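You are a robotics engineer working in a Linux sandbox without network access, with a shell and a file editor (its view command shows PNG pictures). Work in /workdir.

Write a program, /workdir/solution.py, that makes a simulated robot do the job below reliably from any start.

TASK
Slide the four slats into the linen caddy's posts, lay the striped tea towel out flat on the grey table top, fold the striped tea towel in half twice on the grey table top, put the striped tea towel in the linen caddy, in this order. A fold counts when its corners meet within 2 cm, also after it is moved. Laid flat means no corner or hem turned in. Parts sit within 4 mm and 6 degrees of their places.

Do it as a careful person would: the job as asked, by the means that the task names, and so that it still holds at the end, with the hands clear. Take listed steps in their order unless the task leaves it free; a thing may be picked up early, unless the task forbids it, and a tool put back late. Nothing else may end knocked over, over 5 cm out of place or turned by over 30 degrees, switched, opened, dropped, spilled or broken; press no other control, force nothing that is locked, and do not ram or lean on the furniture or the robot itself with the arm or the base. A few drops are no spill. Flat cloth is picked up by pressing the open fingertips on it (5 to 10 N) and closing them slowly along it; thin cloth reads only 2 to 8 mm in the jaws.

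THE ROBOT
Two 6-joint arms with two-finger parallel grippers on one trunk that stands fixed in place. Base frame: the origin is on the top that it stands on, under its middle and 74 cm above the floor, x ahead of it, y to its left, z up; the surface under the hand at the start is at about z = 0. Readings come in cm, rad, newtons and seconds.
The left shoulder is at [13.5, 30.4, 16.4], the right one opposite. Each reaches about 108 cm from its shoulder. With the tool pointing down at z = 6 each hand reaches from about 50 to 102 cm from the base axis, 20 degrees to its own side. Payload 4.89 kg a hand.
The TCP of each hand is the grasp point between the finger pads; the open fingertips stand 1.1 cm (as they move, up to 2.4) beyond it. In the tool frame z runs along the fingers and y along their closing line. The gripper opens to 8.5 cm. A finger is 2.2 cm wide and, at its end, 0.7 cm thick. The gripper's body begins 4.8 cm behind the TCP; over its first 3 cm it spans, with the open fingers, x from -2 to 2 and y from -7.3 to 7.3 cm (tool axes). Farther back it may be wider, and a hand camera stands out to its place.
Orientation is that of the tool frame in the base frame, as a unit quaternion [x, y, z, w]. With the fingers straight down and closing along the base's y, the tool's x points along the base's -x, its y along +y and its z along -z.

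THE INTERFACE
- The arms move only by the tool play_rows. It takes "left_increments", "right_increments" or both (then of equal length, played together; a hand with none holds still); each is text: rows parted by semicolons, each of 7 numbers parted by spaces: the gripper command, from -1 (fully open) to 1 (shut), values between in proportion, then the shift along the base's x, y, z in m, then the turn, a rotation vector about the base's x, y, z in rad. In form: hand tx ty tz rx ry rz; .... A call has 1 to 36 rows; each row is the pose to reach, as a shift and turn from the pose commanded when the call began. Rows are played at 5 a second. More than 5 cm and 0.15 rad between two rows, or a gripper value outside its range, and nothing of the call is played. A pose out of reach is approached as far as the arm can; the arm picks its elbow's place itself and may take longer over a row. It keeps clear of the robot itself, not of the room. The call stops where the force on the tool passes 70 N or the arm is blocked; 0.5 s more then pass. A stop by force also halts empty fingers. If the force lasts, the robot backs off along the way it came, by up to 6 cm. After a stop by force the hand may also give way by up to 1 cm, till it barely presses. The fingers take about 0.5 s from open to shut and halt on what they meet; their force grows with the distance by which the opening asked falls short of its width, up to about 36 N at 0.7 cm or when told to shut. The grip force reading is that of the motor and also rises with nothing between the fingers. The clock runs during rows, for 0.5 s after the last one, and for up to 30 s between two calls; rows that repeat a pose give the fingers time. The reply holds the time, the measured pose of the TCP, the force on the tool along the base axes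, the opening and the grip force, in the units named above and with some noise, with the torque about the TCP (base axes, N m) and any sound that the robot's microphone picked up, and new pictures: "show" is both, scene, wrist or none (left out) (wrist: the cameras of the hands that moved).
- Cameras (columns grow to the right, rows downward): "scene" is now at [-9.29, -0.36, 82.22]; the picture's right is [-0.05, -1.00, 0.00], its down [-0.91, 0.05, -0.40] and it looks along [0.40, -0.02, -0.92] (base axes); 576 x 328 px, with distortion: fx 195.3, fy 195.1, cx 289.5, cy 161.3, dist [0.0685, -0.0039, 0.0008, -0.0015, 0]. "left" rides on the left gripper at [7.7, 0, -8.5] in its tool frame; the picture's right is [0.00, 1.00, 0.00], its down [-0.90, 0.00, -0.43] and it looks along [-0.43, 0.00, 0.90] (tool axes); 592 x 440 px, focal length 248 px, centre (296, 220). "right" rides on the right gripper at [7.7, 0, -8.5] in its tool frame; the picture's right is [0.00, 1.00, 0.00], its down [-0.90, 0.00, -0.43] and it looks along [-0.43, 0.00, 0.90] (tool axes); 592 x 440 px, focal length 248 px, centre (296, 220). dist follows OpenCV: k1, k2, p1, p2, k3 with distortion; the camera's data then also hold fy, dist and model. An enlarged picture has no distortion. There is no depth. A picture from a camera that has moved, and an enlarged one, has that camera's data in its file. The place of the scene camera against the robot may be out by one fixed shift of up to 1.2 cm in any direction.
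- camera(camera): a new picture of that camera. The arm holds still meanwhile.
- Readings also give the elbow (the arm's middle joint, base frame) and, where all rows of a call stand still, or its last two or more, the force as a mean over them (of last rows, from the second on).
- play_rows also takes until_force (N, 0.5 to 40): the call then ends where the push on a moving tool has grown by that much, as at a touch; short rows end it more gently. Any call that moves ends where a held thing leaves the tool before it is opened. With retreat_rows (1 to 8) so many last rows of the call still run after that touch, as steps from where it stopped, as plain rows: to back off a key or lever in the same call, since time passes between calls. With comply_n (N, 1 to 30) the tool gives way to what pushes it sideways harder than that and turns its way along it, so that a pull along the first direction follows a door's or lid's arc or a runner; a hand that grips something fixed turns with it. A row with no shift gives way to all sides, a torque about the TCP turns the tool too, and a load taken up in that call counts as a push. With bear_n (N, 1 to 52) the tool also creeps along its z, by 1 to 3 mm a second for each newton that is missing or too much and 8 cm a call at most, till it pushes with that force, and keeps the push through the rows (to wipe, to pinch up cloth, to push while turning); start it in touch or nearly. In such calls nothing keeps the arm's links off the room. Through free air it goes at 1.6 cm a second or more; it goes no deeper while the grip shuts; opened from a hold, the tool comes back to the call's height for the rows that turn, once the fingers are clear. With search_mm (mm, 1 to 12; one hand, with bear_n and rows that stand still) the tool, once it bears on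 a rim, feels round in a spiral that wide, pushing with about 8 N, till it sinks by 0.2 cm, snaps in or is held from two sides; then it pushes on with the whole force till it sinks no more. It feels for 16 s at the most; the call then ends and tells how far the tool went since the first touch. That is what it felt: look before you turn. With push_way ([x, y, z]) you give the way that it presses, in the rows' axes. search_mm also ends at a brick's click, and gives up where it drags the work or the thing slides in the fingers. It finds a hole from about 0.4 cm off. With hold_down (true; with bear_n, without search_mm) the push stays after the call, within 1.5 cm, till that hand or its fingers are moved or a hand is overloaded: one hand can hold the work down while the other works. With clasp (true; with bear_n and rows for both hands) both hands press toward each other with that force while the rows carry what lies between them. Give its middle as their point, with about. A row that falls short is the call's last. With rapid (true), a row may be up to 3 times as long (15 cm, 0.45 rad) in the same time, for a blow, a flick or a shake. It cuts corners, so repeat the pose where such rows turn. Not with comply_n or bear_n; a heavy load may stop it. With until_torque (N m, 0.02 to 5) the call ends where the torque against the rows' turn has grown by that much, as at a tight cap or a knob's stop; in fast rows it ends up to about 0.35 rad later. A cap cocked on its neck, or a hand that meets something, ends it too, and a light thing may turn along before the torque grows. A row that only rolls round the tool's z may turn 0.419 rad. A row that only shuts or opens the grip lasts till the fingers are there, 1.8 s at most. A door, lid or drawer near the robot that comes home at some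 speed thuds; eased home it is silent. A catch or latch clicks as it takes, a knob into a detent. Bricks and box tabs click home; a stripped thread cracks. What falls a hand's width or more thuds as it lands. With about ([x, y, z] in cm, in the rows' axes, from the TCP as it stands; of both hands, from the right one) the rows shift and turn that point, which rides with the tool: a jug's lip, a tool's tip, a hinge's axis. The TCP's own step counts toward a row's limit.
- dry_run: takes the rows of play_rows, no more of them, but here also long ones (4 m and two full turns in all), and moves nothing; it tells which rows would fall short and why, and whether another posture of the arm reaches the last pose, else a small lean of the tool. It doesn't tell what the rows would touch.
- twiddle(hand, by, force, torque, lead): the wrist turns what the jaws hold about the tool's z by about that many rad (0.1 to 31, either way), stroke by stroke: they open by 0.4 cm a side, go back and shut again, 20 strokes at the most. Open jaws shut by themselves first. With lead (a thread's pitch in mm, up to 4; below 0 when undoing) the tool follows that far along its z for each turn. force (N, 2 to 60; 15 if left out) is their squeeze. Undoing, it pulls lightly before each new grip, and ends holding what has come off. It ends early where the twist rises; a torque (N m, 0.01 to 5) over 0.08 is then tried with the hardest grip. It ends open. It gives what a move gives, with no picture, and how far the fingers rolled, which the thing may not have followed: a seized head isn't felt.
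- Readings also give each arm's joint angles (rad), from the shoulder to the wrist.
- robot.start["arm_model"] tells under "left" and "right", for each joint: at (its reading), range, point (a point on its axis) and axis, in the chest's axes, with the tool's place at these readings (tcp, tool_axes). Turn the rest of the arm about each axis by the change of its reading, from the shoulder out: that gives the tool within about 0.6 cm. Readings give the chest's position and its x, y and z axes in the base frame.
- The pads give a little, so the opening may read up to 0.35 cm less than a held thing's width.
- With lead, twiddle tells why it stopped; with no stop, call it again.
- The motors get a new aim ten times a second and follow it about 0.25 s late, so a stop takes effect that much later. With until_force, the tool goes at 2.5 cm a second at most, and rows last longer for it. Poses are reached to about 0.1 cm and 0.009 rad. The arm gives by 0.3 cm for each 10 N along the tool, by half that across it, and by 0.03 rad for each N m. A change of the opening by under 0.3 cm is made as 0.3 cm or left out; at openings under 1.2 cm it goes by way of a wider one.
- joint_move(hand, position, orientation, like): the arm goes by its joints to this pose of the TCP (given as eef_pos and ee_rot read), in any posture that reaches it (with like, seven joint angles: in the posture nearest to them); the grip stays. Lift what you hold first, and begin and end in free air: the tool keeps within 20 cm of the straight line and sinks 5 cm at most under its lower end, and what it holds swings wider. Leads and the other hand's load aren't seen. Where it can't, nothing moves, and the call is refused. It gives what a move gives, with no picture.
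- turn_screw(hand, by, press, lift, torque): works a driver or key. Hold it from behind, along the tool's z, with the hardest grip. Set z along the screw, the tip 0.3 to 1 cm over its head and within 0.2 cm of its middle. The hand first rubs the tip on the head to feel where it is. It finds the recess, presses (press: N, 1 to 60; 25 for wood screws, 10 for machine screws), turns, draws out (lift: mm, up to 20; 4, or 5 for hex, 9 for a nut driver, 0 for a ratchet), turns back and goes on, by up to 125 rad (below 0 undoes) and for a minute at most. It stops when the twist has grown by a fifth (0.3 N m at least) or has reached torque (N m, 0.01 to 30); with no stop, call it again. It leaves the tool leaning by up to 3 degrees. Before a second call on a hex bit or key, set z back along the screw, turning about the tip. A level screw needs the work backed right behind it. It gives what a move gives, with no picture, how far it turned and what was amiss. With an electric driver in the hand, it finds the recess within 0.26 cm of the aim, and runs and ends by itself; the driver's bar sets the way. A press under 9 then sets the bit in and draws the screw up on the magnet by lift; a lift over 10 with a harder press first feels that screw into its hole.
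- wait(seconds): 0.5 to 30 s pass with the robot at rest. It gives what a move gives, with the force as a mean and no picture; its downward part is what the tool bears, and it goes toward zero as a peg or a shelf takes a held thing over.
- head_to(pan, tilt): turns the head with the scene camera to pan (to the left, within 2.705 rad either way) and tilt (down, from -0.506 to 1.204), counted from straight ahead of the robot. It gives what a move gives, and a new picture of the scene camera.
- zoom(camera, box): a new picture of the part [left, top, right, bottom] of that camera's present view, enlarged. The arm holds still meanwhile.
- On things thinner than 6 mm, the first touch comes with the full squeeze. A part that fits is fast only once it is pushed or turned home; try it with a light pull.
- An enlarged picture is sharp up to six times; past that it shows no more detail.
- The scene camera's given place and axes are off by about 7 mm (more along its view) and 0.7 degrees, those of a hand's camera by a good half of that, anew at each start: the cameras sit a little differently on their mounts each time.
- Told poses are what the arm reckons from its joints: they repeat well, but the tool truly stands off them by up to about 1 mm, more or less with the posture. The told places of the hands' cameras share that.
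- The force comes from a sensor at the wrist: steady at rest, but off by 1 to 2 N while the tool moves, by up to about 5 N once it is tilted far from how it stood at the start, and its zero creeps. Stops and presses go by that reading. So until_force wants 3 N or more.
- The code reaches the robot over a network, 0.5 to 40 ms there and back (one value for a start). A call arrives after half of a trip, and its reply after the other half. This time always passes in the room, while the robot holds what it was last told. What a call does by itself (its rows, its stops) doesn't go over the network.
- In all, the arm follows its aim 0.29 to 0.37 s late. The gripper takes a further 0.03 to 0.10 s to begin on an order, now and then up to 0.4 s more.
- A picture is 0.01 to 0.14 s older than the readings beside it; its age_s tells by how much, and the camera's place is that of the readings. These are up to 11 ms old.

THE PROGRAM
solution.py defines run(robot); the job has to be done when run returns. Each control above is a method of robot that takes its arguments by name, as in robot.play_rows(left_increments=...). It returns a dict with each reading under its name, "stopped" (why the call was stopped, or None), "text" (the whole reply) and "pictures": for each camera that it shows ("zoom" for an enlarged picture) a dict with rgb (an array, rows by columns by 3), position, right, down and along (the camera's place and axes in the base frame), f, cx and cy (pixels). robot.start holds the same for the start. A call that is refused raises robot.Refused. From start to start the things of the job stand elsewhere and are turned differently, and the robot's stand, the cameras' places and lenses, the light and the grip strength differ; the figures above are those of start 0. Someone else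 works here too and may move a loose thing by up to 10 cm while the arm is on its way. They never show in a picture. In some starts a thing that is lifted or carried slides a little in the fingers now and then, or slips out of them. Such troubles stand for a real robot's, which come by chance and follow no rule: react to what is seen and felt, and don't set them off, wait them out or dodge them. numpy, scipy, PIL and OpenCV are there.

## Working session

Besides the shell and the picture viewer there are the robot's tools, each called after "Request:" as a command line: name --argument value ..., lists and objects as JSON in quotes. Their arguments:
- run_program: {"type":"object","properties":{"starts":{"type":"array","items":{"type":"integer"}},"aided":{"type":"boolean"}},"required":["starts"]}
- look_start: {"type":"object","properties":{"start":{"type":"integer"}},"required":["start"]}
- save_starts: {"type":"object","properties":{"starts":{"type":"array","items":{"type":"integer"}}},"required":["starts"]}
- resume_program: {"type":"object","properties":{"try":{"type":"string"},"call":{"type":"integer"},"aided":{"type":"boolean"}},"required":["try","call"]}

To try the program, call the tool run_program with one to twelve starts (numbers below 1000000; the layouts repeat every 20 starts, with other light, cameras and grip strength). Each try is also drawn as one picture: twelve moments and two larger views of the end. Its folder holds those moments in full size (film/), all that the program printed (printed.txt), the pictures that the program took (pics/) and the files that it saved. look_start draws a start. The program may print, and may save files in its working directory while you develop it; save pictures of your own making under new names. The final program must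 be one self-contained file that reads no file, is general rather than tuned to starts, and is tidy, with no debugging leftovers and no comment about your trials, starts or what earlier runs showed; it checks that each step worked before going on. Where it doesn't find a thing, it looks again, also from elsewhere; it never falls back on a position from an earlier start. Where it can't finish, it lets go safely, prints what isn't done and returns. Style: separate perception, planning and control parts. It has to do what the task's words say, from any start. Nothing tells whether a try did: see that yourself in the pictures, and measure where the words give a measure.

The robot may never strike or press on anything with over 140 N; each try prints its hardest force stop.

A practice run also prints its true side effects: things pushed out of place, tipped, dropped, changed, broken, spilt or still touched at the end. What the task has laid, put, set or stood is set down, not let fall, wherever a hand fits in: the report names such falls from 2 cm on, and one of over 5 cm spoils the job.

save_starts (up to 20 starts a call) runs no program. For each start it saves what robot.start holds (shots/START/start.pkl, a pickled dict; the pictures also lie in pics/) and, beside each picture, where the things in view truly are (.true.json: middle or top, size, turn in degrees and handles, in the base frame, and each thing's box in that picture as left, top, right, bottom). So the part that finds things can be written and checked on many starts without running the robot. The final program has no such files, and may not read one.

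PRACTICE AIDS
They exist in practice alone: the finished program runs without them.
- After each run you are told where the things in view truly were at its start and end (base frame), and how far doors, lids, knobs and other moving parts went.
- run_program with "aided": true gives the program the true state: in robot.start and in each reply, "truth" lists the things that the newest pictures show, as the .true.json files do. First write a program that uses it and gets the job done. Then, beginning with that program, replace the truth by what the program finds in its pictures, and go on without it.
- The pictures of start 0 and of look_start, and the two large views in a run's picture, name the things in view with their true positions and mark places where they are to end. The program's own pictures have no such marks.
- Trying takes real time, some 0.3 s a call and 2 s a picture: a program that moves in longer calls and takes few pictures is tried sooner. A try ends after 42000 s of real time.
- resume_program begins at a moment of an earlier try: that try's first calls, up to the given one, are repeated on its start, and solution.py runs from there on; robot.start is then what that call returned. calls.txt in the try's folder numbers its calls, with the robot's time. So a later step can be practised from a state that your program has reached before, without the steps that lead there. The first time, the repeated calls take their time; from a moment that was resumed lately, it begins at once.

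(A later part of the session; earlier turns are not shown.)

Request:
run_program --starts '[120,121,122,123,124,125,126,127,109,130,131,132]' --aided true

```text
start 120: the program ran to its end; ended at 1009 s after 488 calls; force stops 1, the hardest at 70 N; side effects: none; picture: runs/067_start120/film.png
truly, at the start (base frame, cm): linen caddy middle [49.2, 16.6, 3.2], turned 97.0 degrees; long green slat middle [45.5, 32.9, 3.3], turned 180.0 degrees; short green slat middle [45.5, 36.3, 3.3], turned 180.0 degrees; short green slat middle [45.5, 39.7, 3.3], turned 180.0 degrees; long green slat middle [45.5, 43.1, 3.3], turned 180.0 degrees; striped tea towel middle [44.3, -17.4, 2.1], its own corners [[32.4, -19.8, 0.1], [35.9, -10.3, 0.1], [41.0, -10.1, 0.1], [53.1, -24.0, 0.1]], 21% lying open; grey table top top [27.0, -1.0, 0.0], turned 90.0 degrees; linen caddy top [49.2, 16.6, 0.8], turned 97.0 degrees; slat rack middle [45.5, 38.0, 1.1], turned 90.0 degrees
truly, at the end (base frame, cm): linen caddy middle [49.2, 16.6, 3.2], turned 97.0 degrees; long green slat middle [50.7, 5.7, 3.3], turned -173.0 degrees; short green slat middle [63.1, 18.4, 3.3], turned 97.0 degrees; short green slat middle [35.4, 14.9, 3.3], turned 98.0 degrees; long green slat middle [47.9, 27.5, 3.3], turned -173.0 degrees; striped tea towel middle [46.4, -34.7, 0.2], its own corners [[61.6, -58.1, 0.6], [31.8, -57.4, 0.1], [33.5, -12.8, 0.1], [62.1, -12.7, 1.1]], 98% lying open; grey table top top [27.0, -1.0, 0.0], turned 90.0 degrees; linen caddy top [49.2, 16.6, 0.8], turned 97.0 degrees
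Setback: stopped in row 10 (left hand): the force on the tool passed its limit at 70 N (the readings are from after the stop); the commanded pose is now the measured one

start 121: the program ran to its end; ended at 1050 s after 517 calls; force stops 0; side effects: none; picture: runs/067_start121/film.png
truly, at the start (base frame, cm): linen caddy middle [46.4, 8.1, 3.2], turned 91.0 degrees; long green slat middle [46.7, 23.8, 3.3], turned -177.0 degrees; short green slat middle [46.6, 27.2, 3.3], turned -177.0 degrees; short green slat middle [46.4, 30.5, 3.3], turned -177.0 degrees; long green slat middle [46.2, 33.9, 3.3], turned -177.0 degrees; striped tea towel middle [44.3, -27.4, 2.1], its own corners [[32.4, -29.8, 0.1], [35.9, -20.3, 0.1], [41.0, -20.1, 0.1], [53.1, -34.0, 0.1]], 21% lying open; grey table top top [27.0, -11.0, 0.0], turned 90.0 degrees; linen caddy top [46.4, 8.1, 0.8], turned 91.0 degrees; slat rack middle [46.5, 28.9, 1.1], turned 93.0 degrees
truly, at the end (base frame, cm): linen caddy middle [46.3, 8.1, 3.2], turned 91.0 degrees; long green slat middle [46.4, -2.9, 3.3], turned -179.0 degrees; short green slat middle [60.2, 8.3, 3.3], turned -89.0 degrees; short green slat middle [32.3, 7.8, 3.3], turned -90.0 degrees; long green slat middle [46.3, 19.0, 3.3], turned -179.0 degrees; striped tea towel middle [46.3, 9.3, 1.6], its own corners [[34.5, 12.7, 1.4], [36.1, 14.6, 1.2], [33.0, 14.1, 0.9], [34.1, 15.1, 0.9]], 25% lying open; grey table top top [27.0, -11.0, 0.0], turned 90.0 degrees; linen caddy top [46.3, 8.1, 0.8], turned 91.0 degrees; slat rack middle [46.5, 28.5, 1.1], turned 93.0 degrees

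start 122: the program ran to its end; ended at 1060 s after 524 calls; force stops 0; side effects: none; picture: runs/067_start122/film.png
truly, at the start (base frame, cm): linen caddy middle [46.8, 7.6, 3.2], turned 90.0 degrees; long green slat middle [46.1, 24.2, 3.3], turned 174.0 degrees; short green slat middle [46.5, 27.6, 3.3], turned 174.0 degrees; short green slat middle [46.9, 30.9, 3.3], turned 174.0 degrees; long green slat middle [47.2, 34.3, 3.3], turned 174.0 degrees; striped tea towel middle [44.3, -27.4, 2.1], its own corners [[32.4, -29.8, 0.1], [35.9, -20.3, 0.1], [41.0, -20.1, 0.1], [53.1, -34.0, 0.1]], 21% lying open; grey table top top [27.0, -11.0, 0.0], turned 90.0 degrees; linen caddy top [46.8, 7.6, 0.8], turned 90.0 degrees; slat rack middle [46.7, 29.3, 1.1], turned 84.0 degrees
truly, at the end (base frame, cm): linen caddy middle [46.8, 7.6, 3.2], turned 90.0 degrees; long green slat middle [47.0, -3.4, 3.3], turned -180.0 degrees; short green slat middle [60.8, 7.8, 3.3], turned 90.0 degrees; short green slat middle [32.9, 7.5, 3.3], turned 91.0 degrees; long green slat middle [46.7, 18.5, 3.3], turned -179.0 degrees; striped tea towel middle [47.9, -35.1, 0.2], its own corners [[33.0, -58.9, 1.1], [64.0, -57.6, 0.1], [60.9, -13.5, 2.1], [32.3, -14.7, 1.1]], 97% lying open; grey table top top [27.0, -11.0, 0.0], turned 90.0 degrees; linen caddy top [46.8, 7.6, 0.8], turned 90.0 degrees
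Setback: stopped in row 3 (left hand): the held thing left the tool; the commanded pose is now the measured one
Setback: the towel is not in the fingers
Setback: no second corner is within reach
Setback: the towel doesn't come taut between the hands

start 123: the program ran to its end; ended at 1213 s after 575 calls; force stops 0; side effects: none; picture: runs/067_start123/film.png
truly, at the start (base frame, cm): linen caddy middle [46.7, 8.1, 3.2], turned 89.0 degrees; long green slat middle [48.4, 23.8, 3.3], turned -178.0 degrees; short green slat middle [48.3, 27.2, 3.3], turned -178.0 degrees; short green slat middle [48.2, 30.6, 3.3], turned -178.0 degrees; long green slat middle [48.1, 34.0, 3.3], turned -178.0 degrees; striped tea towel middle [44.3, -27.4, 2.1], its own corners [[32.4, -29.8, 0.1], [35.9, -20.3, 0.1], [41.0, -20.1, 0.1], [53.1, -34.0, 0.1]], 21% lying open; grey table top top [27.0, -11.0, 0.0], turned 90.0 degrees; linen caddy top [46.7, 8.1, 0.8], turned 89.0 degrees; slat rack middle [48.2, 28.9, 1.1], turned 92.0 degrees
truly, at the end (base frame, cm): linen caddy middle [46.8, 8.1, 3.2], turned 89.0 degrees; long green slat middle [46.5, -2.9, 3.3], turned 179.0 degrees; short green slat middle [60.8, 7.9, 3.3], turned -91.0 degrees; short green slat middle [32.9, 8.3, 3.3], turned -91.0 degrees; long green slat middle [47.1, 19.1, 3.3], turned 179.0 degrees; striped tea towel middle [44.7, 9.0, 2.1], its own corners [[45.2, 11.1, 0.9], [37.7, 4.8, 0.9], [45.3, 18.7, 2.7], [48.5, 7.6, 0.9]], 21% lying open; grey table top top [27.0, -11.0, 0.0], turned 90.0 degrees; linen caddy top [46.8, 8.1, 0.8], turned 89.0 degrees; slat rack middle [48.2, 28.9, 1.1], turned 92.0 degrees
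Setback: the towel doesn't come taut between the hands

start 124: the program ran to its end; ended at 905 s after 437 calls; force stops 0; side effects: none; picture: runs/067_start124/film.png
truly, at the start (base frame, cm): linen caddy middle [54.1, 16.8, 3.2], turned 93.0 degrees; long green slat middle [47.8, 34.2, 3.3], turned -173.0 degrees; short green slat middle [47.4, 37.6, 3.3], turned -173.0 degrees; short green slat middle [47.0, 41.0, 3.3], turned -173.0 degrees; long green slat middle [46.6, 44.3, 3.3], turned -173.0 degrees; striped tea towel middle [49.3, -17.4, 2.1], its own corners [[37.4, -19.8, 0.1], [40.9, -10.3, 0.1], [46.0, -10.1, 0.1], [58.1, -24.0, 0.1]], 21% lying open; grey table top top [32.0, -1.0, 0.0], turned 90.0 degrees; linen caddy top [54.1, 16.8, 0.8], turned 93.0 degrees; slat rack middle [47.2, 39.3, 1.1], turned 97.0 degrees
truly, at the end (base frame, cm): linen caddy middle [54.2, 16.8, 3.2], turned 92.0 degrees; long green slat middle [54.7, 5.9, 3.3], turned -178.0 degrees; short green slat middle [68.2, 17.3, 3.3], turned -88.0 degrees; short green slat middle [40.2, 16.2, 3.3], turned -88.0 degrees; long green slat middle [53.7, 27.8, 3.3], turned -178.0 degrees; striped tea towel middle [54.3, 17.6, 1.4], its own corners [[41.7, 23.2, 1.3], [42.4, 24.4, 0.9], [42.8, 23.1, 2.1], [43.4, 22.6, 1.3]], 26% lying open; grey table top top [32.0, -1.0, 0.0], turned 90.0 degrees; linen caddy top [54.2, 16.8, 0.8], turned 92.0 degrees; slat rack middle [47.2, 39.4, 1.1], turned 97.0 degrees

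start 125: the program ran to its end; ended at 1115 s after 528 calls; force stops 0; side effects: none; picture: runs/067_start125/film.png
truly, at the start (base frame, cm): linen caddy middle [45.5, 7.5, 3.2], turned 90.0 degrees; long green slat middle [42.3, 23.8, 3.3], turned 176.0 degrees; short green slat middle [42.6, 27.2, 3.3], turned 176.0 degrees; short green slat middle [42.8, 30.6, 3.3], turned 176.0 degrees; long green slat middle [43.0, 34.0, 3.3], turned 176.0 degrees; striped tea towel middle [44.3, -27.4, 2.1], its own corners [[32.4, -29.8, 0.1], [35.9, -20.3, 0.1], [41.0, -20.1, 0.1], [53.1, -34.0, 0.1]], 21% lying open; grey table top top [27.0, -11.0, 0.0], turned 90.0 degrees; linen caddy top [45.5, 7.5, 0.8], turned 90.0 degrees; slat rack middle [42.7, 28.9, 1.1], turned 86.0 degrees
truly, at the end (base frame, cm): linen caddy middle [45.5, 7.5, 3.2], turned 90.0 degrees; long green slat middle [45.5, -3.5, 3.3], turned 180.0 degrees; short green slat middle [59.5, 7.5, 3.3], turned 90.0 degrees; short green slat middle [31.5, 7.5, 3.3], turned 90.0 degrees; long green slat middle [45.5, 18.5, 3.3], turned -180.0 degrees; striped tea towel middle [42.0, -36.7, 0.4], its own corners [[35.1, -64.9, 1.7], [56.7, -44.1, 0.1], [34.9, -10.5, 1.5], [58.1, -27.8, 0.1]], 54% lying open; grey table top top [27.0, -11.0, 0.0], turned 90.0 degrees; linen caddy top [45.5, 7.5, 0.8], turned 90.0 degrees; slat rack middle [42.7, 29.1, 1.1], turned 86.0 degrees
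Setback: stopped in row 18 (left hand): the held thing left the tool; the commanded pose is now the measured one

start 126: the program ran to its end; ended at 1081 s after 528 calls; force stops 0; side effects: none; picture: runs/067_start126/film.png
truly, at the start (base frame, cm): linen caddy middle [45.5, 7.5, 3.2], turned 90.0 degrees; long green slat middle [44.4, 23.2, 3.3], turned -176.0 degrees; short green slat middle [44.2, 26.6, 3.3], turned -176.0 degrees; short green slat middle [44.0, 30.0, 3.3], turned -176.0 degrees; long green slat middle [43.8, 33.4, 3.3], turned -176.0 degrees; striped tea towel middle [44.3, -27.4, 2.1], its own corners [[32.4, -29.8, 0.1], [35.9, -20.3, 0.1], [41.0, -20.1, 0.1], [53.1, -34.0, 0.1]], 21% lying open; grey table top top [27.0, -11.0, 0.0], turned 90.0 degrees; linen caddy top [45.5, 7.5, 0.8], turned 90.0 degrees; slat rack middle [44.1, 28.3, 1.1], turned 94.0 degrees
truly, at the end (base frame, cm): linen caddy middle [45.5, 7.4, 3.2], turned 90.0 degrees; long green slat middle [45.4, -3.5, 3.3], turned -180.0 degrees; short green slat middle [59.5, 7.2, 3.3], turned -90.0 degrees; short green slat middle [31.5, 7.3, 3.3], turned -90.0 degrees; long green slat middle [45.3, 18.3, 3.3], turned -180.0 degrees; striped tea towel middle [45.3, 9.2, 1.6], its own corners [[32.5, 13.5, 1.4], [33.5, 15.2, 2.8], [34.1, 13.5, 0.9], [33.7, 15.0, 0.9]], 25% lying open; grey table top top [27.0, -11.0, 0.0], turned 90.0 degrees; linen caddy top [45.5, 7.4, 0.8], turned 90.0 degrees; slat rack middle [44.1, 27.9, 1.1], turned 94.0 degrees
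Setback: stopped in row 3 (left hand): the held thing left the tool; the commanded pose is now the measured one

start 127: the program ran to its end; ended at 1324 s after 596 calls; force stops 0; side effects: none; picture: runs/067_start127/film.png
truly, at the start (base frame, cm): linen caddy middle [40.5, 7.5, 3.2], turned 90.0 degrees; long green slat middle [42.6, 23.0, 3.3], turned -178.0 degrees; short green slat middle [42.5, 26.4, 3.3], turned -178.0 degrees; short green slat middle [42.4, 29.8, 3.3], turned -178.0 degrees; long green slat middle [42.3, 33.2, 3.3], turned -178.0 degrees; striped tea towel middle [39.3, -27.4, 2.1], its own corners [[27.4, -29.8, 0.1], [30.9, -20.3, 0.1], [36.0, -20.1, 0.1], [48.1, -34.0, 0.1]], 21% lying open; grey table top top [22.0, -11.0, 0.0], turned 90.0 degrees; linen caddy top [40.5, 7.5, 0.8], turned 90.0 degrees; slat rack middle [42.4, 28.1, 1.1], turned 92.0 degrees
truly, at the end (base frame, cm): linen caddy middle [40.4, 7.5, 3.2], turned 90.0 degrees; long green slat middle [40.4, -3.4, 3.3], turned -180.0 degrees; short green slat middle [54.3, 7.6, 3.3], turned -90.0 degrees; short green slat middle [26.4, 7.7, 3.3], turned -90.0 degrees; long green slat middle [40.5, 18.4, 3.3], turned 180.0 degrees; striped tea towel middle [39.6, -42.0, 0.3], its own corners [[27.1, -66.2, 1.5], [57.5, -62.7, 1.1], [50.0, -17.5, 0.1], [28.8, -23.7, 0.6]], 89% lying open; grey table top top [22.0, -11.0, 0.0], turned 90.0 degrees; linen caddy top [40.4, 7.5, 0.8], turned 90.0 degrees; slat rack middle [42.4, 28.3, 1.1], turned 92.0 degrees
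solution.py:566: RuntimeWarning: Mean of empty slice.
  columns = np.flatnonzero(ndimage.median_filter(grey[row - band:row + band].mean(axis=0), 15) > 0.5)
  ret = um.true_divide(
Setback: stopped in row 23 (left hand): the arm was blocked (arm near the other arm); the commanded pose is now the measured one
Setback: a pose is out of reach
Setback: a pose is out of reach
Setback: a pose is out of reach
Setback: a pose is out of reach
Setback: a pose is out of reach
Setback: a pose is out of reach
Setback: a pose is out of reach
Setback: a pose is out of reach
Setback: a pose is out of reach
Setback: a pose is out of reach
Setback: a pose is out of reach
Setback: a pose is out of reach
Setback: a pose is out of reach
ROUND FAILED the towel doesn't come to lie flat
Setback: a pose is out of reach
Setback: a pose is out of reach
Setback: a pose is out of reach
Setback: a pose is out of reach
Setback: a pose is out of reach
Setback: a pose is out of reach
Setback: a pose is out of reach
Setback: a pose is out of reach
Setback: a pose is out of reach
Setback: stopped in row 23 (left hand): the arm was blocked (arm near the other arm); the commanded pose is now the measured one
Setback: a pose is out of reach
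Setback: a pose is out of reach
Setback: a pose is out of reach
Setback: a pose is out of reach
Setback: a pose is out of reach
Setback: a pose is out of reach
ROUND FAILED the towel doesn't come to lie flat
Setback: a pose is out of reach
Setback: a pose is out of reach
Setback: a pose is out of reach
Setback: a pose is out of reach
Setback: a pose is out of reach
Setback: a pose is out of reach
Setback: a pose is out of reach
Setback: a pose is out of reach
Setback: a pose is out of reach
Setback: a pose is out of reach
Setback: a pose is out of reach
Setback: a pose is out of reach
Setback: a pose is out of reach
Setback: a pose is out of reach
Setback: a pose is out of reach
Setback: a pose is out of reach
ROUND FAILED the towel doesn't come to lie flat

start 109: the program ran to its end; ended at 1330 s after 663 calls; force stops 0; side effects: none; picture: runs/067_start109/film.png
truly, at the start (base frame, cm): linen caddy middle [40.5, 7.5, 3.2], turned 90.0 degrees; long green slat middle [38.7, 22.7, 3.3], turned -179.0 degrees; short green slat middle [38.7, 26.1, 3.3], turned -179.0 degrees; short green slat middle [38.6, 29.5, 3.3], turned -179.0 degrees; long green slat middle [38.6, 32.9, 3.3], turned -179.0 degrees; striped tea towel middle [39.3, -27.4, 2.1], its own corners [[27.4, -29.8, 0.1], [30.9, -20.3, 0.1], [36.0, -20.1, 0.1], [48.1, -34.0, 0.1]], 21% lying open; grey table top top [22.0, -11.0, 0.0], turned 90.0 degrees; linen caddy top [40.5, 7.5, 0.8], turned 90.0 degrees; slat rack middle [38.7, 27.8, 1.1], turned 91.0 degrees
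truly, at the end (base frame, cm): linen caddy middle [40.5, 7.5, 3.2], turned 90.0 degrees; long green slat middle [40.4, -3.5, 3.3], turned 180.0 degrees; short green slat middle [54.5, 7.4, 3.3], turned -90.0 degrees; short green slat middle [26.6, 7.6, 3.3], turned -90.0 degrees; long green slat middle [40.7, 18.4, 3.3], turned 180.0 degrees; striped tea towel middle [40.7, 8.6, 1.4], its own corners [[29.1, 13.0, 1.5], [30.3, 14.0, 1.3], [28.1, 14.4, 1.1], [28.5, 14.8, 0.9]], 26% lying open; grey table top top [22.0, -11.0, 0.0], turned 90.0 degrees; linen caddy top [40.5, 7.5, 0.8], turned 90.0 degrees; slat rack middle [38.7, 27.6, 1.1], turned 91.0 degrees
Setback: stopped in row 13 (left hand): the held thing left the tool; the commanded pose is now the measured one
Setback: stopped in row 3 (left hand): the held thing left the tool; the commanded pose is now the measured one
solution.py:566: RuntimeWarning: Mean of empty slice.
  columns = np.flatnonzero(ndimage.median_filter(grey[row - band:row + band].mean(axis=0), 15) > 0.5)
  ret = um.true_divide(
Setback: stopped in row 1 (right hand): the held thing left the tool; the commanded pose is now the measured one
Setback: stopped in row 1 (right hand): the held thing left the tool; the commanded pose is now the measured one
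Setback: stopped in row 1 (right hand): the held thing left the tool; the commanded pose is now the measured one
Setback: stopped in row 1 (right hand): the held thing left the tool; the commanded pose is now the measured one
Setback: stopped in row 1 (right hand): the held thing left the tool; the commanded pose is now the measured one
Setback: stopped in row 14 (right hand): the held thing left the tool; the commanded pose is now the measured one
Setback: the towel doesn't come taut between the hands

start 130: the program ran to its end; ended at 1168 s after 549 calls; force stops 0; side effects: none; picture: runs/067_start130/film.png
truly, at the start (base frame, cm): linen caddy middle [45.5, 7.5, 3.2], turned 90.0 degrees; long green slat middle [42.0, 23.6, 3.3], turned 176.0 degrees; short green slat middle [42.3, 27.0, 3.3], turned 176.0 degrees; short green slat middle [42.5, 30.4, 3.3], turned 176.0 degrees; long green slat middle [42.8, 33.8, 3.3], turned 176.0 degrees; striped tea towel middle [44.3, -27.4, 2.1], its own corners [[32.4, -29.8, 0.1], [35.9, -20.3, 0.1], [41.0, -20.1, 0.1], [53.1, -34.0, 0.1]], 21% lying open; grey table top top [27.0, -11.0, 0.0], turned 90.0 degrees; linen caddy top [45.5, 7.5, 0.8], turned 90.0 degrees; slat rack middle [42.4, 28.7, 1.1], turned 86.0 degrees
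truly, at the end (base frame, cm): linen caddy middle [45.5, 7.5, 3.2], turned 90.0 degrees; long green slat middle [45.5, -3.5, 3.3], turned 180.0 degrees; short green slat middle [59.4, 7.5, 3.3], turned 90.0 degrees; short green slat middle [31.6, 7.4, 3.3], turned 90.0 degrees; long green slat middle [45.5, 18.5, 3.3], turned -180.0 degrees; striped tea towel middle [45.4, 8.4, 1.4], its own corners [[32.8, 14.3, 0.9], [33.2, 11.8, 1.1], [33.6, 13.5, 1.1], [33.8, 13.9, 1.6]], 26% lying open; grey table top top [27.0, -11.0, 0.0], turned 90.0 degrees; linen caddy top [45.5, 7.5, 0.8], turned 90.0 degrees; slat rack middle [42.4, 28.7, 1.1], turned 86.0 degrees
Setback: the towel doesn't come taut between the hands

start 131: the program ran to its end; ended at 1142 s after 583 calls; force stops 0; side effects: none; picture: runs/067_start131/film.png
truly, at the start (base frame, cm): linen caddy middle [45.5, 7.5, 3.2], turned 90.0 degrees; long green slat middle [42.7, 23.5, 3.3], turned -174.0 degrees; short green slat middle [42.3, 26.9, 3.3], turned -174.0 degrees; short green slat middle [41.9, 30.3, 3.3], turned -174.0 degrees; long green slat middle [41.6, 33.7, 3.3], turned -174.0 degrees; striped tea towel middle [44.3, -27.4, 2.1], its own corners [[32.4, -29.8, 0.1], [35.9, -20.3, 0.1], [41.0, -20.1, 0.1], [53.1, -34.0, 0.1]], 21% lying open; grey table top top [27.0, -11.0, 0.0], turned 90.0 degrees; linen caddy top [45.5, 7.5, 0.8], turned 90.0 degrees; slat rack middle [42.1, 28.6, 1.1], turned 96.0 degrees
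truly, at the end (base frame, cm): linen caddy middle [45.5, 7.5, 3.2], turned 90.0 degrees; long green slat middle [45.4, -3.5, 3.3], turned -180.0 degrees; short green slat middle [59.5, 7.3, 3.3], turned -90.0 degrees; short green slat middle [31.6, 7.4, 3.3], turned -90.0 degrees; long green slat middle [45.5, 18.4, 3.3], turned -180.0 degrees; striped tea towel middle [48.7, -36.1, 0.1], its own corners [[63.4, -12.0, 1.0], [32.9, -13.8, 1.3], [33.9, -59.2, 0.1], [65.4, -57.7, 0.2]], 100% lying open; grey table top top [27.0, -11.0, 0.0], turned 90.0 degrees; linen caddy top [45.5, 7.5, 0.8], turned 90.0 degrees
Setback: stopped in row 12 (left hand): the held thing left the tool; the commanded pose is now the measured one
Setback: stopped in row 3 (left hand): the held thing left the tool; the commanded pose is now the measured one
Setback: stopped in row 3 (left hand): the held thing left the tool; the commanded pose is now the measured one
Setback: the slat is not in the fingers

start 132: the program ran to its end; ended at 1083 s after 517 calls; force stops 0; side effects: none; picture: runs/067_start132/film.png
truly, at the start (base frame, cm): linen caddy middle [50.5, 7.5, 3.2], turned 90.0 degrees; long green slat middle [52.8, 23.3, 3.3], turned 177.0 degrees; short green slat middle [53.0, 26.7, 3.3], turned 177.0 degrees; short green slat middle [53.1, 30.1, 3.3], turned 177.0 degrees; long green slat middle [53.3, 33.5, 3.3], turned 177.0 degrees; striped tea towel middle [49.3, -27.4, 2.1], its own corners [[37.4, -29.8, 0.1], [40.9, -20.3, 0.1], [46.0, -20.1, 0.1], [58.1, -34.0, 0.1]], 21% lying open; grey table top top [32.0, -11.0, 0.0], turned 90.0 degrees; linen caddy top [50.5, 7.5, 0.8], turned 90.0 degrees; slat rack middle [53.0, 28.4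, 1.1], turned 87.0 degrees
truly, at the end (base frame, cm): linen caddy middle [50.5, 7.5, 3.2], turned 90.0 degrees; long green slat middle [50.7, -3.5, 3.3], turned -180.0 degrees; short green slat middle [64.4, 7.3, 3.3], turned 90.0 degrees; short green slat middle [36.5, 7.4, 3.3], turned 90.0 degrees; long green slat middle [50.6, 18.4, 3.3], turned 180.0 degrees; striped tea towel middle [50.2, 8.4, 1.3], its own corners [[38.0, 15.0, 1.1], [39.0, 15.9, 0.9], [39.2, 14.3, 1.6], [39.4, 14.8, 1.5]], 27% lying open; grey table top top [32.0, -11.0, 0.0], turned 90.0 degrees; linen caddy top [50.5, 7.5, 0.8], turned 90.0 degrees; slat rack middle [53.1, 28.6, 1.1], turned 87.0 degrees
```

```bash
cd /workdir; python3 dev/t25.py 067 wide aside; cat dev/t27.py; python3 dev/t27.py 067 fold2 s_in stowed
```

```text
109 [3.9, 5.4] flat z [1.  0.3 1.  0.1] L [ 0.3 -0.7] R [-0.4 -1.8] f2 (0.0 0.0 0.1) (-0.3 0.7 0.2) (-0.6 -1.3 0.4) (-1.4 0.2 0.7) 3D 2.0 2D 2.0
120 [3.6, 4.7] flat z [0.5 0.1 0.1 0.7] L [ 0.6 -0.6] R [-0.3 -0.9] f2 (0.0 0.0 0.1) (-0.5 0.7 0.2) (-0.3 -0.2 0.9) (-1.0 0.6 1.6) 3D 1.9 2D 1.2
121 [3.6, 5.4] flat z [0.7 0.2 0.5 0.4] L [ 0.5 -0.1] R [-0.9 -0.8] f2 (0.0 0.0 0.1) (-0.4 0.1 0.2) (0.3 -0.7 0.3) (-0.8 -0.1 1.4) 3D 1.7 2D 1.3
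121 [3.9, 4.7] flat z [0.3 0.1 0.1 0.1] L [-0.3  0.8] R [1.5 1.2] f2 (0.0 0.0 0.1) (0.4 -0.7 0.1) (-1.5 -0.2 0.7) (0.0 -1.7 0.7) 3D 2.1 2D 2.1
123 [3.6, 5.4] flat z [0.5 0.1 0.8 0.1] L [ 0.2 -0.3] R [-0.4 -0.7] f2 (0.0 0.0 0.1) (-0.2 0.3 0.2) (0.2 -0.4 0.4) (-0.5 0.2 1.3) 3D 1.3 2D 0.9
123 [3.9, 4.7] flat z [0.4 0.1 0.1 0.3] L [2.9 0.1] R [ 0.8 -0.2] f2 (0.0 0.0 0.1) (-2.8 -0.1 0.3) (-0.5 -0.1 0.3) (1.4 -0.1 0.7) 3D 4.2 2D 4.2
124 [3.9, 4.7] flat z [0.9 0.1 0.2 0.7] L [ 1.2 -1.1] R [ 0.7 -1.1] f2 (0.0 0.0 0.1) (-1.1 1.1 0.2) (-1.5 -0.4 0.4) (-0.9 0.5 1.2) 3D 1.6 2D 1.6
125 [3.9, 5.4] flat z [0.1 0.1 0.1 0.4] L [ 0.1 -0.7] R [-0.8 -0.9] f2 (0.0 0.0 0.1) (-0.2 0.7 0.2) (0.4 -0.2 0.8) (-0.7 0.5 1.1) 3D 1.3 2D 1.3
126 [3.9, 4.7] flat z [0.7 0.5 0.1 1. ] L [-0.5  0.6] R [0.1 0.7] f2 (0.0 0.0 0.1) (0.6 -0.6 0.7) (0.4 -0.8 0.8) (0.1 -1.5 1.8) 3D 2.3 2D 1.5
126 [3.6, 5.4] flat z [0.4 0.1 0.1 1.1] L [-0.7  1.4] R [0.7 0.8] f2 (0.0 0.0 0.1) (0.8 -1.2 0.2) (-1.1 0.0 0.7) (-0.3 -1.0 1.7) 3D 2.3 2D 2.2
130 [3.6, 4.7] flat z [0.7 0.1 0.8 0.1] L [ 0.3 -0.2] R [-0.4 -1.1] f2 (0.0 0.0 0.1) (-0.3 0.2 0.2) (-0.1 -1.1 0.4) (-0.7 -0.2 0.9) 3D 1.3 2D 1.3
130 [3.9, 5.4] flat z [0.7 0.1 0.3 0.4] L [2.5 0. ] R [ 0.3 -0.3] f2 (0.0 0.0 0.1) (-2.4 0.1 0.2) (-0.1 -0.3 0.3) (0.2 -0.2 0.8) 3D 2.7 2D 2.6
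131 [3.6, 5.4] flat z [0.8 0.1 0.1 0.1] L [-0.4  1. ] R [0.6 1. ] f2 (0.0 0.0 0.1) (0.3 -0.9 0.3) (-0.6 0.4 0.8) (-0.1 -0.6 0.9) 3D 1.7 2D 1.6
132 [3.9, 4.7] flat z [0.1 0.1 0.5 0.4] L [ 0.3 -0.4] R [-0.9 -0.8] f2 (0.0 0.0 0.1) (-0.2 0.4 0.3) (0.1 0.0 0.4) (-0.5 0.6 1.4) 3D 1.5 2D 0.8
132 [3.6, 5.4] flat z [0.6 0.2 0.1 0.1] L [ 1.1 -1.2] R [-0.4 -1.1] f2 (0.0 0.0 0.1) (-1.0 1.1 0.3) (-1.0 0.1 0.7) (-1.5 1.0 0.8) 3D 1.9 2D 1.8
import sys; sys.path.insert(0,'/workdir/dev')
from rep import *
for run in sorted(glob.glob('/workdir/runs/'+sys.argv[1]+'*')):
    for S in rounds(run):
        if 'stowed' not in S: continue
        i=S['i']; print(run[14:], list(S['tune'].values()))
        for k in sys.argv[2:]:
            if k in S: d=S[k][0][i]; print('   %-9s #%d'%(k,S[k][2]),'%.1f'%sp(d),f(d-(S[k][1] if S[k][1].ndim==1 else d[0]*[1,1,0])))
067_start109 [5.4, 1.5, 3.0, 1.3, 3.9]
   fold2     #632 2.0 (0.0 0.0 0.1) (-0.3 0.7 0.2) (-0.6 -1.3 0.4) (-1.4 0.2 0.7)
   s_in      #653 2.1 (-1.9 2.3 1.1) (-1.6 2.4 2.2) (-0.2 2.4 0.6) (-0.8 1.3 2.1)
   stowed    #663 2.2 (0.0 0.0 0.9) (-0.4 -0.4 1.1) (1.8 -0.8 1.3) (0.6 -1.8 1.5)
067_start120 [4.7, 1.5, 3.0, 1.3, 3.6]
   fold2     #358 1.9 (0.0 0.0 0.1) (-0.5 0.7 0.2) (-0.3 -0.2 0.9) (-1.0 0.6 1.6)
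   s_in      #380 1.9 (-2.2 2.7 1.1) (-1.2 2.7 2.3) (-0.8 2.7 1.7) (-1.0 2.0 2.4)
   stowed    #390 2.2 (0.0 0.0 0.9) (-0.5 -0.6 1.3) (0.8 -1.0 2.0) (0.5 -1.5 2.4)
067_start121 [5.4, 1.5, 3.0, 1.3, 3.6]
   fold2     #258 1.7 (0.0 0.0 0.1) (-0.4 0.1 0.2) (0.3 -0.7 0.3) (-0.8 -0.1 1.4)
   s_in      #279 2.1 (-1.3 0.8 2.7) (-1.3 1.8 3.0) (-0.8 2.8 2.1) (-0.9 1.9 2.6)
   stowed    #289 1.9 (0.0 0.0 1.0) (0.1 0.3 1.0) (1.3 1.4 1.1) (1.1 0.6 1.7)
067_start121 [4.7, 1.5, 3.9, 1.3, 3.9]
   fold2     #486 2.1 (0.0 0.0 0.1) (0.4 -0.7 0.1) (-1.5 -0.2 0.7) (0.0 -1.7 0.7)
   s_in      #507 2.5 (-2.2 2.7 2.1) (-2.1 3.3 1.2) (-1.0 1.9 2.4) (-0.1 3.5 1.1)
   stowed    #517 3.2 (0.0 0.0 0.9) (1.1 1.0 0.9) (1.5 -1.4 1.4) (3.1 0.5 1.2)
067_start123 [5.4, 1.5, 3.9, 1.3, 3.6]
   fold2     #259 1.3 (0.0 0.0 0.1) (-0.2 0.3 0.2) (0.2 -0.4 0.4) (-0.5 0.2 1.3)
   s_in      #280 1.5 (-1.7 3.1 1.5) (-1.7 3.2 1.8) (-0.8 3.7 1.5) (-0.5 3.0 2.4)
   stowed    #290 1.2 (0.0 0.0 0.9) (0.1 -0.2 1.1) (0.8 0.2 1.2) (0.1 -0.3 2.1)
067_start123 [4.7, 1.5, 3.0, 1.3, 3.9]
   fold2     #544 4.2 (0.0 0.0 0.1) (-2.8 -0.1 0.3) (-0.5 -0.1 0.3) (1.4 -0.1 0.7)
   s_in      #565 15.8 (6.4 5.7 -0.6) (9.6 -5.4 -2.4) (6.3 -1.9 -2.4) (-1.1 -8.1 -1.9)
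   stowed    #575 15.9 (0.0 0.0 2.7) (3.2 -11.1 0.9) (-0.1 -7.6 0.9) (-7.6 -13.9 0.9)
067_start124 [4.7, 1.5, 3.0, 1.3, 3.9]
   fold2     #406 1.6 (0.0 0.0 0.1) (-1.1 1.1 0.2) (-1.5 -0.4 0.4) (-0.9 0.5 1.2)
   s_in      #427 2.0 (-2.1 2.7 0.7) (-1.0 2.3 2.3) (-0.4 1.7 0.7) (-0.7 2.3 1.6)
   stowed    #437 2.1 (0.0 0.0 0.9) (-0.7 -1.2 1.3) (1.0 -1.8 1.3) (0.4 -1.3 2.1)
067_start125 [5.4, 1.5, 3.0, 1.3, 3.9]
   fold2     #276 1.3 (0.0 0.0 0.1) (-0.2 0.7 0.2) (0.4 -0.2 0.8) (-0.7 0.5 1.1)
   s_in      #297 1.7 (-1.6 2.7 1.2) (-1.7 2.8 1.9) (-0.2 3.4 1.5) (-0.7 2.2 2.3)
   stowed    #307 1.6 (0.0 0.0 0.9) (-0.5 -0.5 1.0) (0.6 0.0 1.7) (-0.1 -1.1 2.0)
067_start126 [4.7, 1.5, 3.9, 1.3, 3.9]
   fold2     #323 2.3 (0.0 0.0 0.1) (0.6 -0.6 0.7) (0.4 -0.8 0.8) (0.1 -1.5 1.8)
   s_in      #344 3.2 (-0.5 2.3 -0.1) (-1.3 3.2 2.9) (-1.2 2.4 2.9) (-0.8 2.4 2.5)
   stowed    #354 2.3 (0.0 0.0 1.1) (0.3 0.7 1.6) (0.7 -0.1 1.6) (1.7 0.0 2.6)
067_start126 [5.4, 1.5, 3.0, 1.3, 3.6]
   fold2     #497 2.3 (0.0 0.0 0.1) (0.8 -1.2 0.2) (-1.1 0.0 0.7) (-0.3 -1.0 1.7)
   s_in      #518 3.9 (-1.0 1.5 -1.1) (-1.1 3.1 1.3) (-1.3 1.5 2.8) (-0.7 2.3 1.9)
   stowed    #528 2.6 (0.0 0.0 0.9) (-0.4 1.5 0.9) (-1.6 0.0 1.4) (-0.6 1.7 2.8)
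067_start130 [4.7, 1.5, 3.9, 1.3, 3.6]
   fold2     #256 1.3 (0.0 0.0 0.1) (-0.3 0.2 0.2) (-0.1 -1.1 0.4) (-0.7 -0.2 0.9)
   s_in      #277 2.0 (-2.1 3.2 1.6) (-0.5 3.4 2.6) (-0.1 3.6 1.4) (-0.4 2.8 2.2)
   stowed    #287 1.5 (0.0 0.0 0.9) (0.1 -0.2 1.1) (1.5 0.0 1.2) (0.8 -0.9 1.8)
067_start130 [5.4, 1.5, 3.0, 1.3, 3.9]
   fold2     #518 2.7 (0.0 0.0 0.1) (-2.4 0.1 0.2) (-0.1 -0.3 0.3) (0.2 -0.2 0.8)
   s_in      #539 2.6 (-2.1 2.3 1.9) (-1.1 -0.0 2.6) (-0.9 2.2 2.1) (-0.9 2.5 2.3)
   stowed    #549 2.5 (0.0 0.0 0.9) (0.4 -2.5 1.1) (0.8 -0.8 1.1) (1.0 -0.4 1.6)
067_start131 [5.4, 1.5, 3.9, 1.3, 3.6]
   fold2     #449 1.7 (0.0 0.0 0.1) (0.3 -0.9 0.3) (-0.6 0.4 0.8) (-0.1 -0.6 0.9)
   s_in      #470 1.9 (-2.2 2.4 2.0) (-1.4 3.0 1.5) (-1.1 2.0 2.9) (-0.4 2.8 1.7)
   stowed    #480 2.3 (0.0 0.0 0.9) (1.1 0.5 1.1) (0.5 -1.3 1.8) (2.1 -0.2 1.7)
067_start132 [4.7, 1.5, 3.0, 1.3, 3.9]
   fold2     #261 1.5 (0.0 0.0 0.1) (-0.2 0.4 0.3) (0.1 0.0 0.4) (-0.5 0.6 1.4)
   s_in      #282 2.3 (-2.1 1.8 0.7) (-0.9 2.6 2.2) (-0.7 3.0 1.9) (-0.6 2.6 2.3)
   stowed    #292 2.6 (0.0 0.0 0.9) (-0.5 2.3 1.0) (0.2 2.6 1.1) (0.0 2.0 2.0)
067_start132 [5.4, 1.5, 3.9, 1.3, 3.6]
   fold2     #486 1.9 (0.0 0.0 0.1) (-1.0 1.1 0.3) (-1.0 0.1 0.7) (-1.5 1.0 0.8)
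   s_in      #507 3.1 (-2.6 3.8 0.0) (-1.1 3.6 2.0) (-0.3 3.6 1.5) (-0.5 3.0 2.2)
   stowed    #517 1.8 (0.0 0.0 0.9) (-1.0 -0.9 1.1) (0.4 -1.1 1.5) (0.2 -1.6 1.6)
```

```bash
cd /workdir; grep -n "def fold\|def .*corner.*fold" dev/*.py old/*/*towel.py old/*.py 2>/dev/null | cut -c1-150 | head -30; ls old; ls *.md notes* 2>/dev/null; grep -B3 -A1 "passed its limit\|STOP.*passed" runs/067_start120/log.txt | sed 's/ T\[[^]]*\]//g' | cut -c1-260; grep -m1 -B4 -A9 "STOP.*blocked" runs/067_start127/log.txt | sed 's/ T\[[^]]*\]//g; s/ F\[[^]]*\]//g' | cut -c1-260; grep -h "PRESS\|BRUSH" runs/067*/log.txt | tr '\n' ';'
```

```text
dev/base0.py:99:def fold(g,S,T,Y,n,H,zend=.7,L=0,N=18,w=2.5):
dev/base10.py:103:def foldB1(self, towel):
dev/base10.py:114:def foldB2(self, towel):
dev/base11.py:80:def foldB1(self, towel):
dev/base11.py:96:def foldB2(self, towel):
dev/base12.py:80:def foldB1(self, towel):
dev/base12.py:126:def foldE(self):
dev/base6.py:55:def fold(self, towel, n):
dev/base6.py:105:def fold2(self, towel):
dev/base7.py:55:def fold(self, towel, n):
dev/base7.py:110:def fold2(self, towel):
dev/base7.py:136:def fold2z(self, towel):
dev/base8.py:76:def fold(self, towel, n):
dev/base9.py:98:def fold(self, towel, n):
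dev/e2.py:202:    def fold_lengthwise(self, towel):
dev/e8.py:115:between('src/74_towel.py','    def fold_lengthwise','    def let_go','''    def fold_lengthwise(self, towel):
dev/e8.py:130:    def fold_across(self, strip):
dev/x6.py:55:def fold(self, towel, n):
dev/x7.py:80:def foldB1(self, towel):
dev/x7.py:126:def foldE(self):
dev/x8.py:55:def fold(self, towel, n):
old/src_v1/74_towel.py:159:    def fold_over(self, expected, way, number):
old/src_v1/74_towel.py:170:    def fold_length(self, towel):
old/src_v1/74_towel.py:181:    def fold_width(self, towel):
old/src_v2/74_towel.py:157:    def fold_lengthwise(self, towel):
old/src_v2/74_towel.py:191:    def fold_across(self, strip):
old/src_v3/74_towel.py:169:    def fold_lengthwise(self, towel):
old/src_v3/74_towel.py:200:    def fold_across(self, strip):
old/src_v4/74_towel.py:200:    def fold_lengthwise(self, towel):
old/src_v4/74_towel.py:215:    def fold_across(self, strip):
src_v1
src_v2
src_v3
src_v4
src_v5
src_v6
src_v7
#207 t=366.0 /brush_corners/brush/set_on/travel/move/complete | l [36.64, -21.31, 3.99] y-89.5 F[-0.3, -0.3, -0.5] op1.48 
#208 t=367.9 sh_corners/brush_corners/brush/set_on/touch/push | l [36.63, -21.33, 2.59] y-89.5 F[-0.4, -0.2, 0.9] op1.48 STOP stopped in row 7 (left hand): the force on the tool changed by as much as was asked; the c
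#209 t=370.6 g/flatten/brush_corners/brush_corners/brush/wipe | l [31.68, -10.1, 2.76] y-89.5 F[10.1, -25.2, 1.0] op1.55 
#210 t=373.0 s/look/look/overview/glance/travel/move/complete | l [33.68, -2.4, 15.05] y-76.3 F[-0.7, 0.3, -0.4] op8.53 | r [46.46, -41.54, 16.79] y75.8 F[0.1, 0.5, 0.5] op8.53 STOP stopped in row 10 (left hand): the force on the tool passed its limit at 70 N 
  NOTE stops so far: 1, the hardest at 70 N
#217 t=393.0 /fetch/look/overview/glance/travel/move/complete | l [48.11, 53.95, 30.02] y-0.5 op8.52 | r [40.15, -33.31, 44.49] y0.5 op8.52 
#218 t=394.1 ng/flatten/timed/fetch/look/overview/glance/rest | l [48.12, 53.99, 30.0] y-0.5 op8.52 | r [40.13, -33.34, 44.47] y0.5 op8.52 
#219 PIC right ng/flatten/timed/fetch/look/overview/glance/look ([[27.1, -66.2, 1.5], [57.5, -62.7, 1.1], [50.0, -17.5, 0.1], [28.8, -23.7, 0.6]], 0.89, 3.0)
TOWEL  area 0.91 size [26.02 46.58 31.58 45.02] uneven 2.2 oblong [[24.3, -22.0], [49.9, -17.4], [57.8, -63.3], [26.5, -67.0]] [([26.6, -66.9], 0.38), ([57.7, -63.2], 0.95), ([49.8, -17.5], 1.02)]
#220 t=399.3 corners/brush_corners/brush/travel/move/complete | l [30.17, -26.0, 13.96] y-85.9 op8.52 | r [42.57, -52.09, 14.65] y85.8 op8.52 STOP stopped in row 23 (left hand): the arm was blocked (arm near the other arm); the commanded
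  NOTE stops so far: 1
#221 t=400.8 go/spread/keep_trying/let_go/grip | l [30.3, -25.97, 14.0] y-85.9 op3.64 
  NOTE stops so far: 1
#222 t=405.9 o/spread/keep_trying/let_go/travel/move/complete | l [48.1, 54.13, 30.01] y0.2 op3.64 
  NOTE stops so far: 1
#223 t=407.6 go/spread/keep_trying/let_go/grip | r [42.57, -52.05, 14.66] y85.7 op3.6 
  NOTE stops so far: 1
#224 t=411.1 o/spread/keep_trying/let_go/travel/move/complete | r [48.01, -42.0, 29.98] y0.2 op3.6 
  NOTE stops so far: 1
BRUSH [0] [0] False;PRESS True;BRUSH [1, 3] [0, 1, 2, 3] False;BRUSH [0] [0, 2] False;BRUSH [1] [1, 3] False;PRESS True;BRUSH [0] [0, 3] False;BRUSH [2] [2] False;BRUSH [2] [] False;BRUSH [2] [1] False;BRUSH [0] [] False;BRUSH [1] [2] False;BRUSH [3] [3] False;PRESS True;
```

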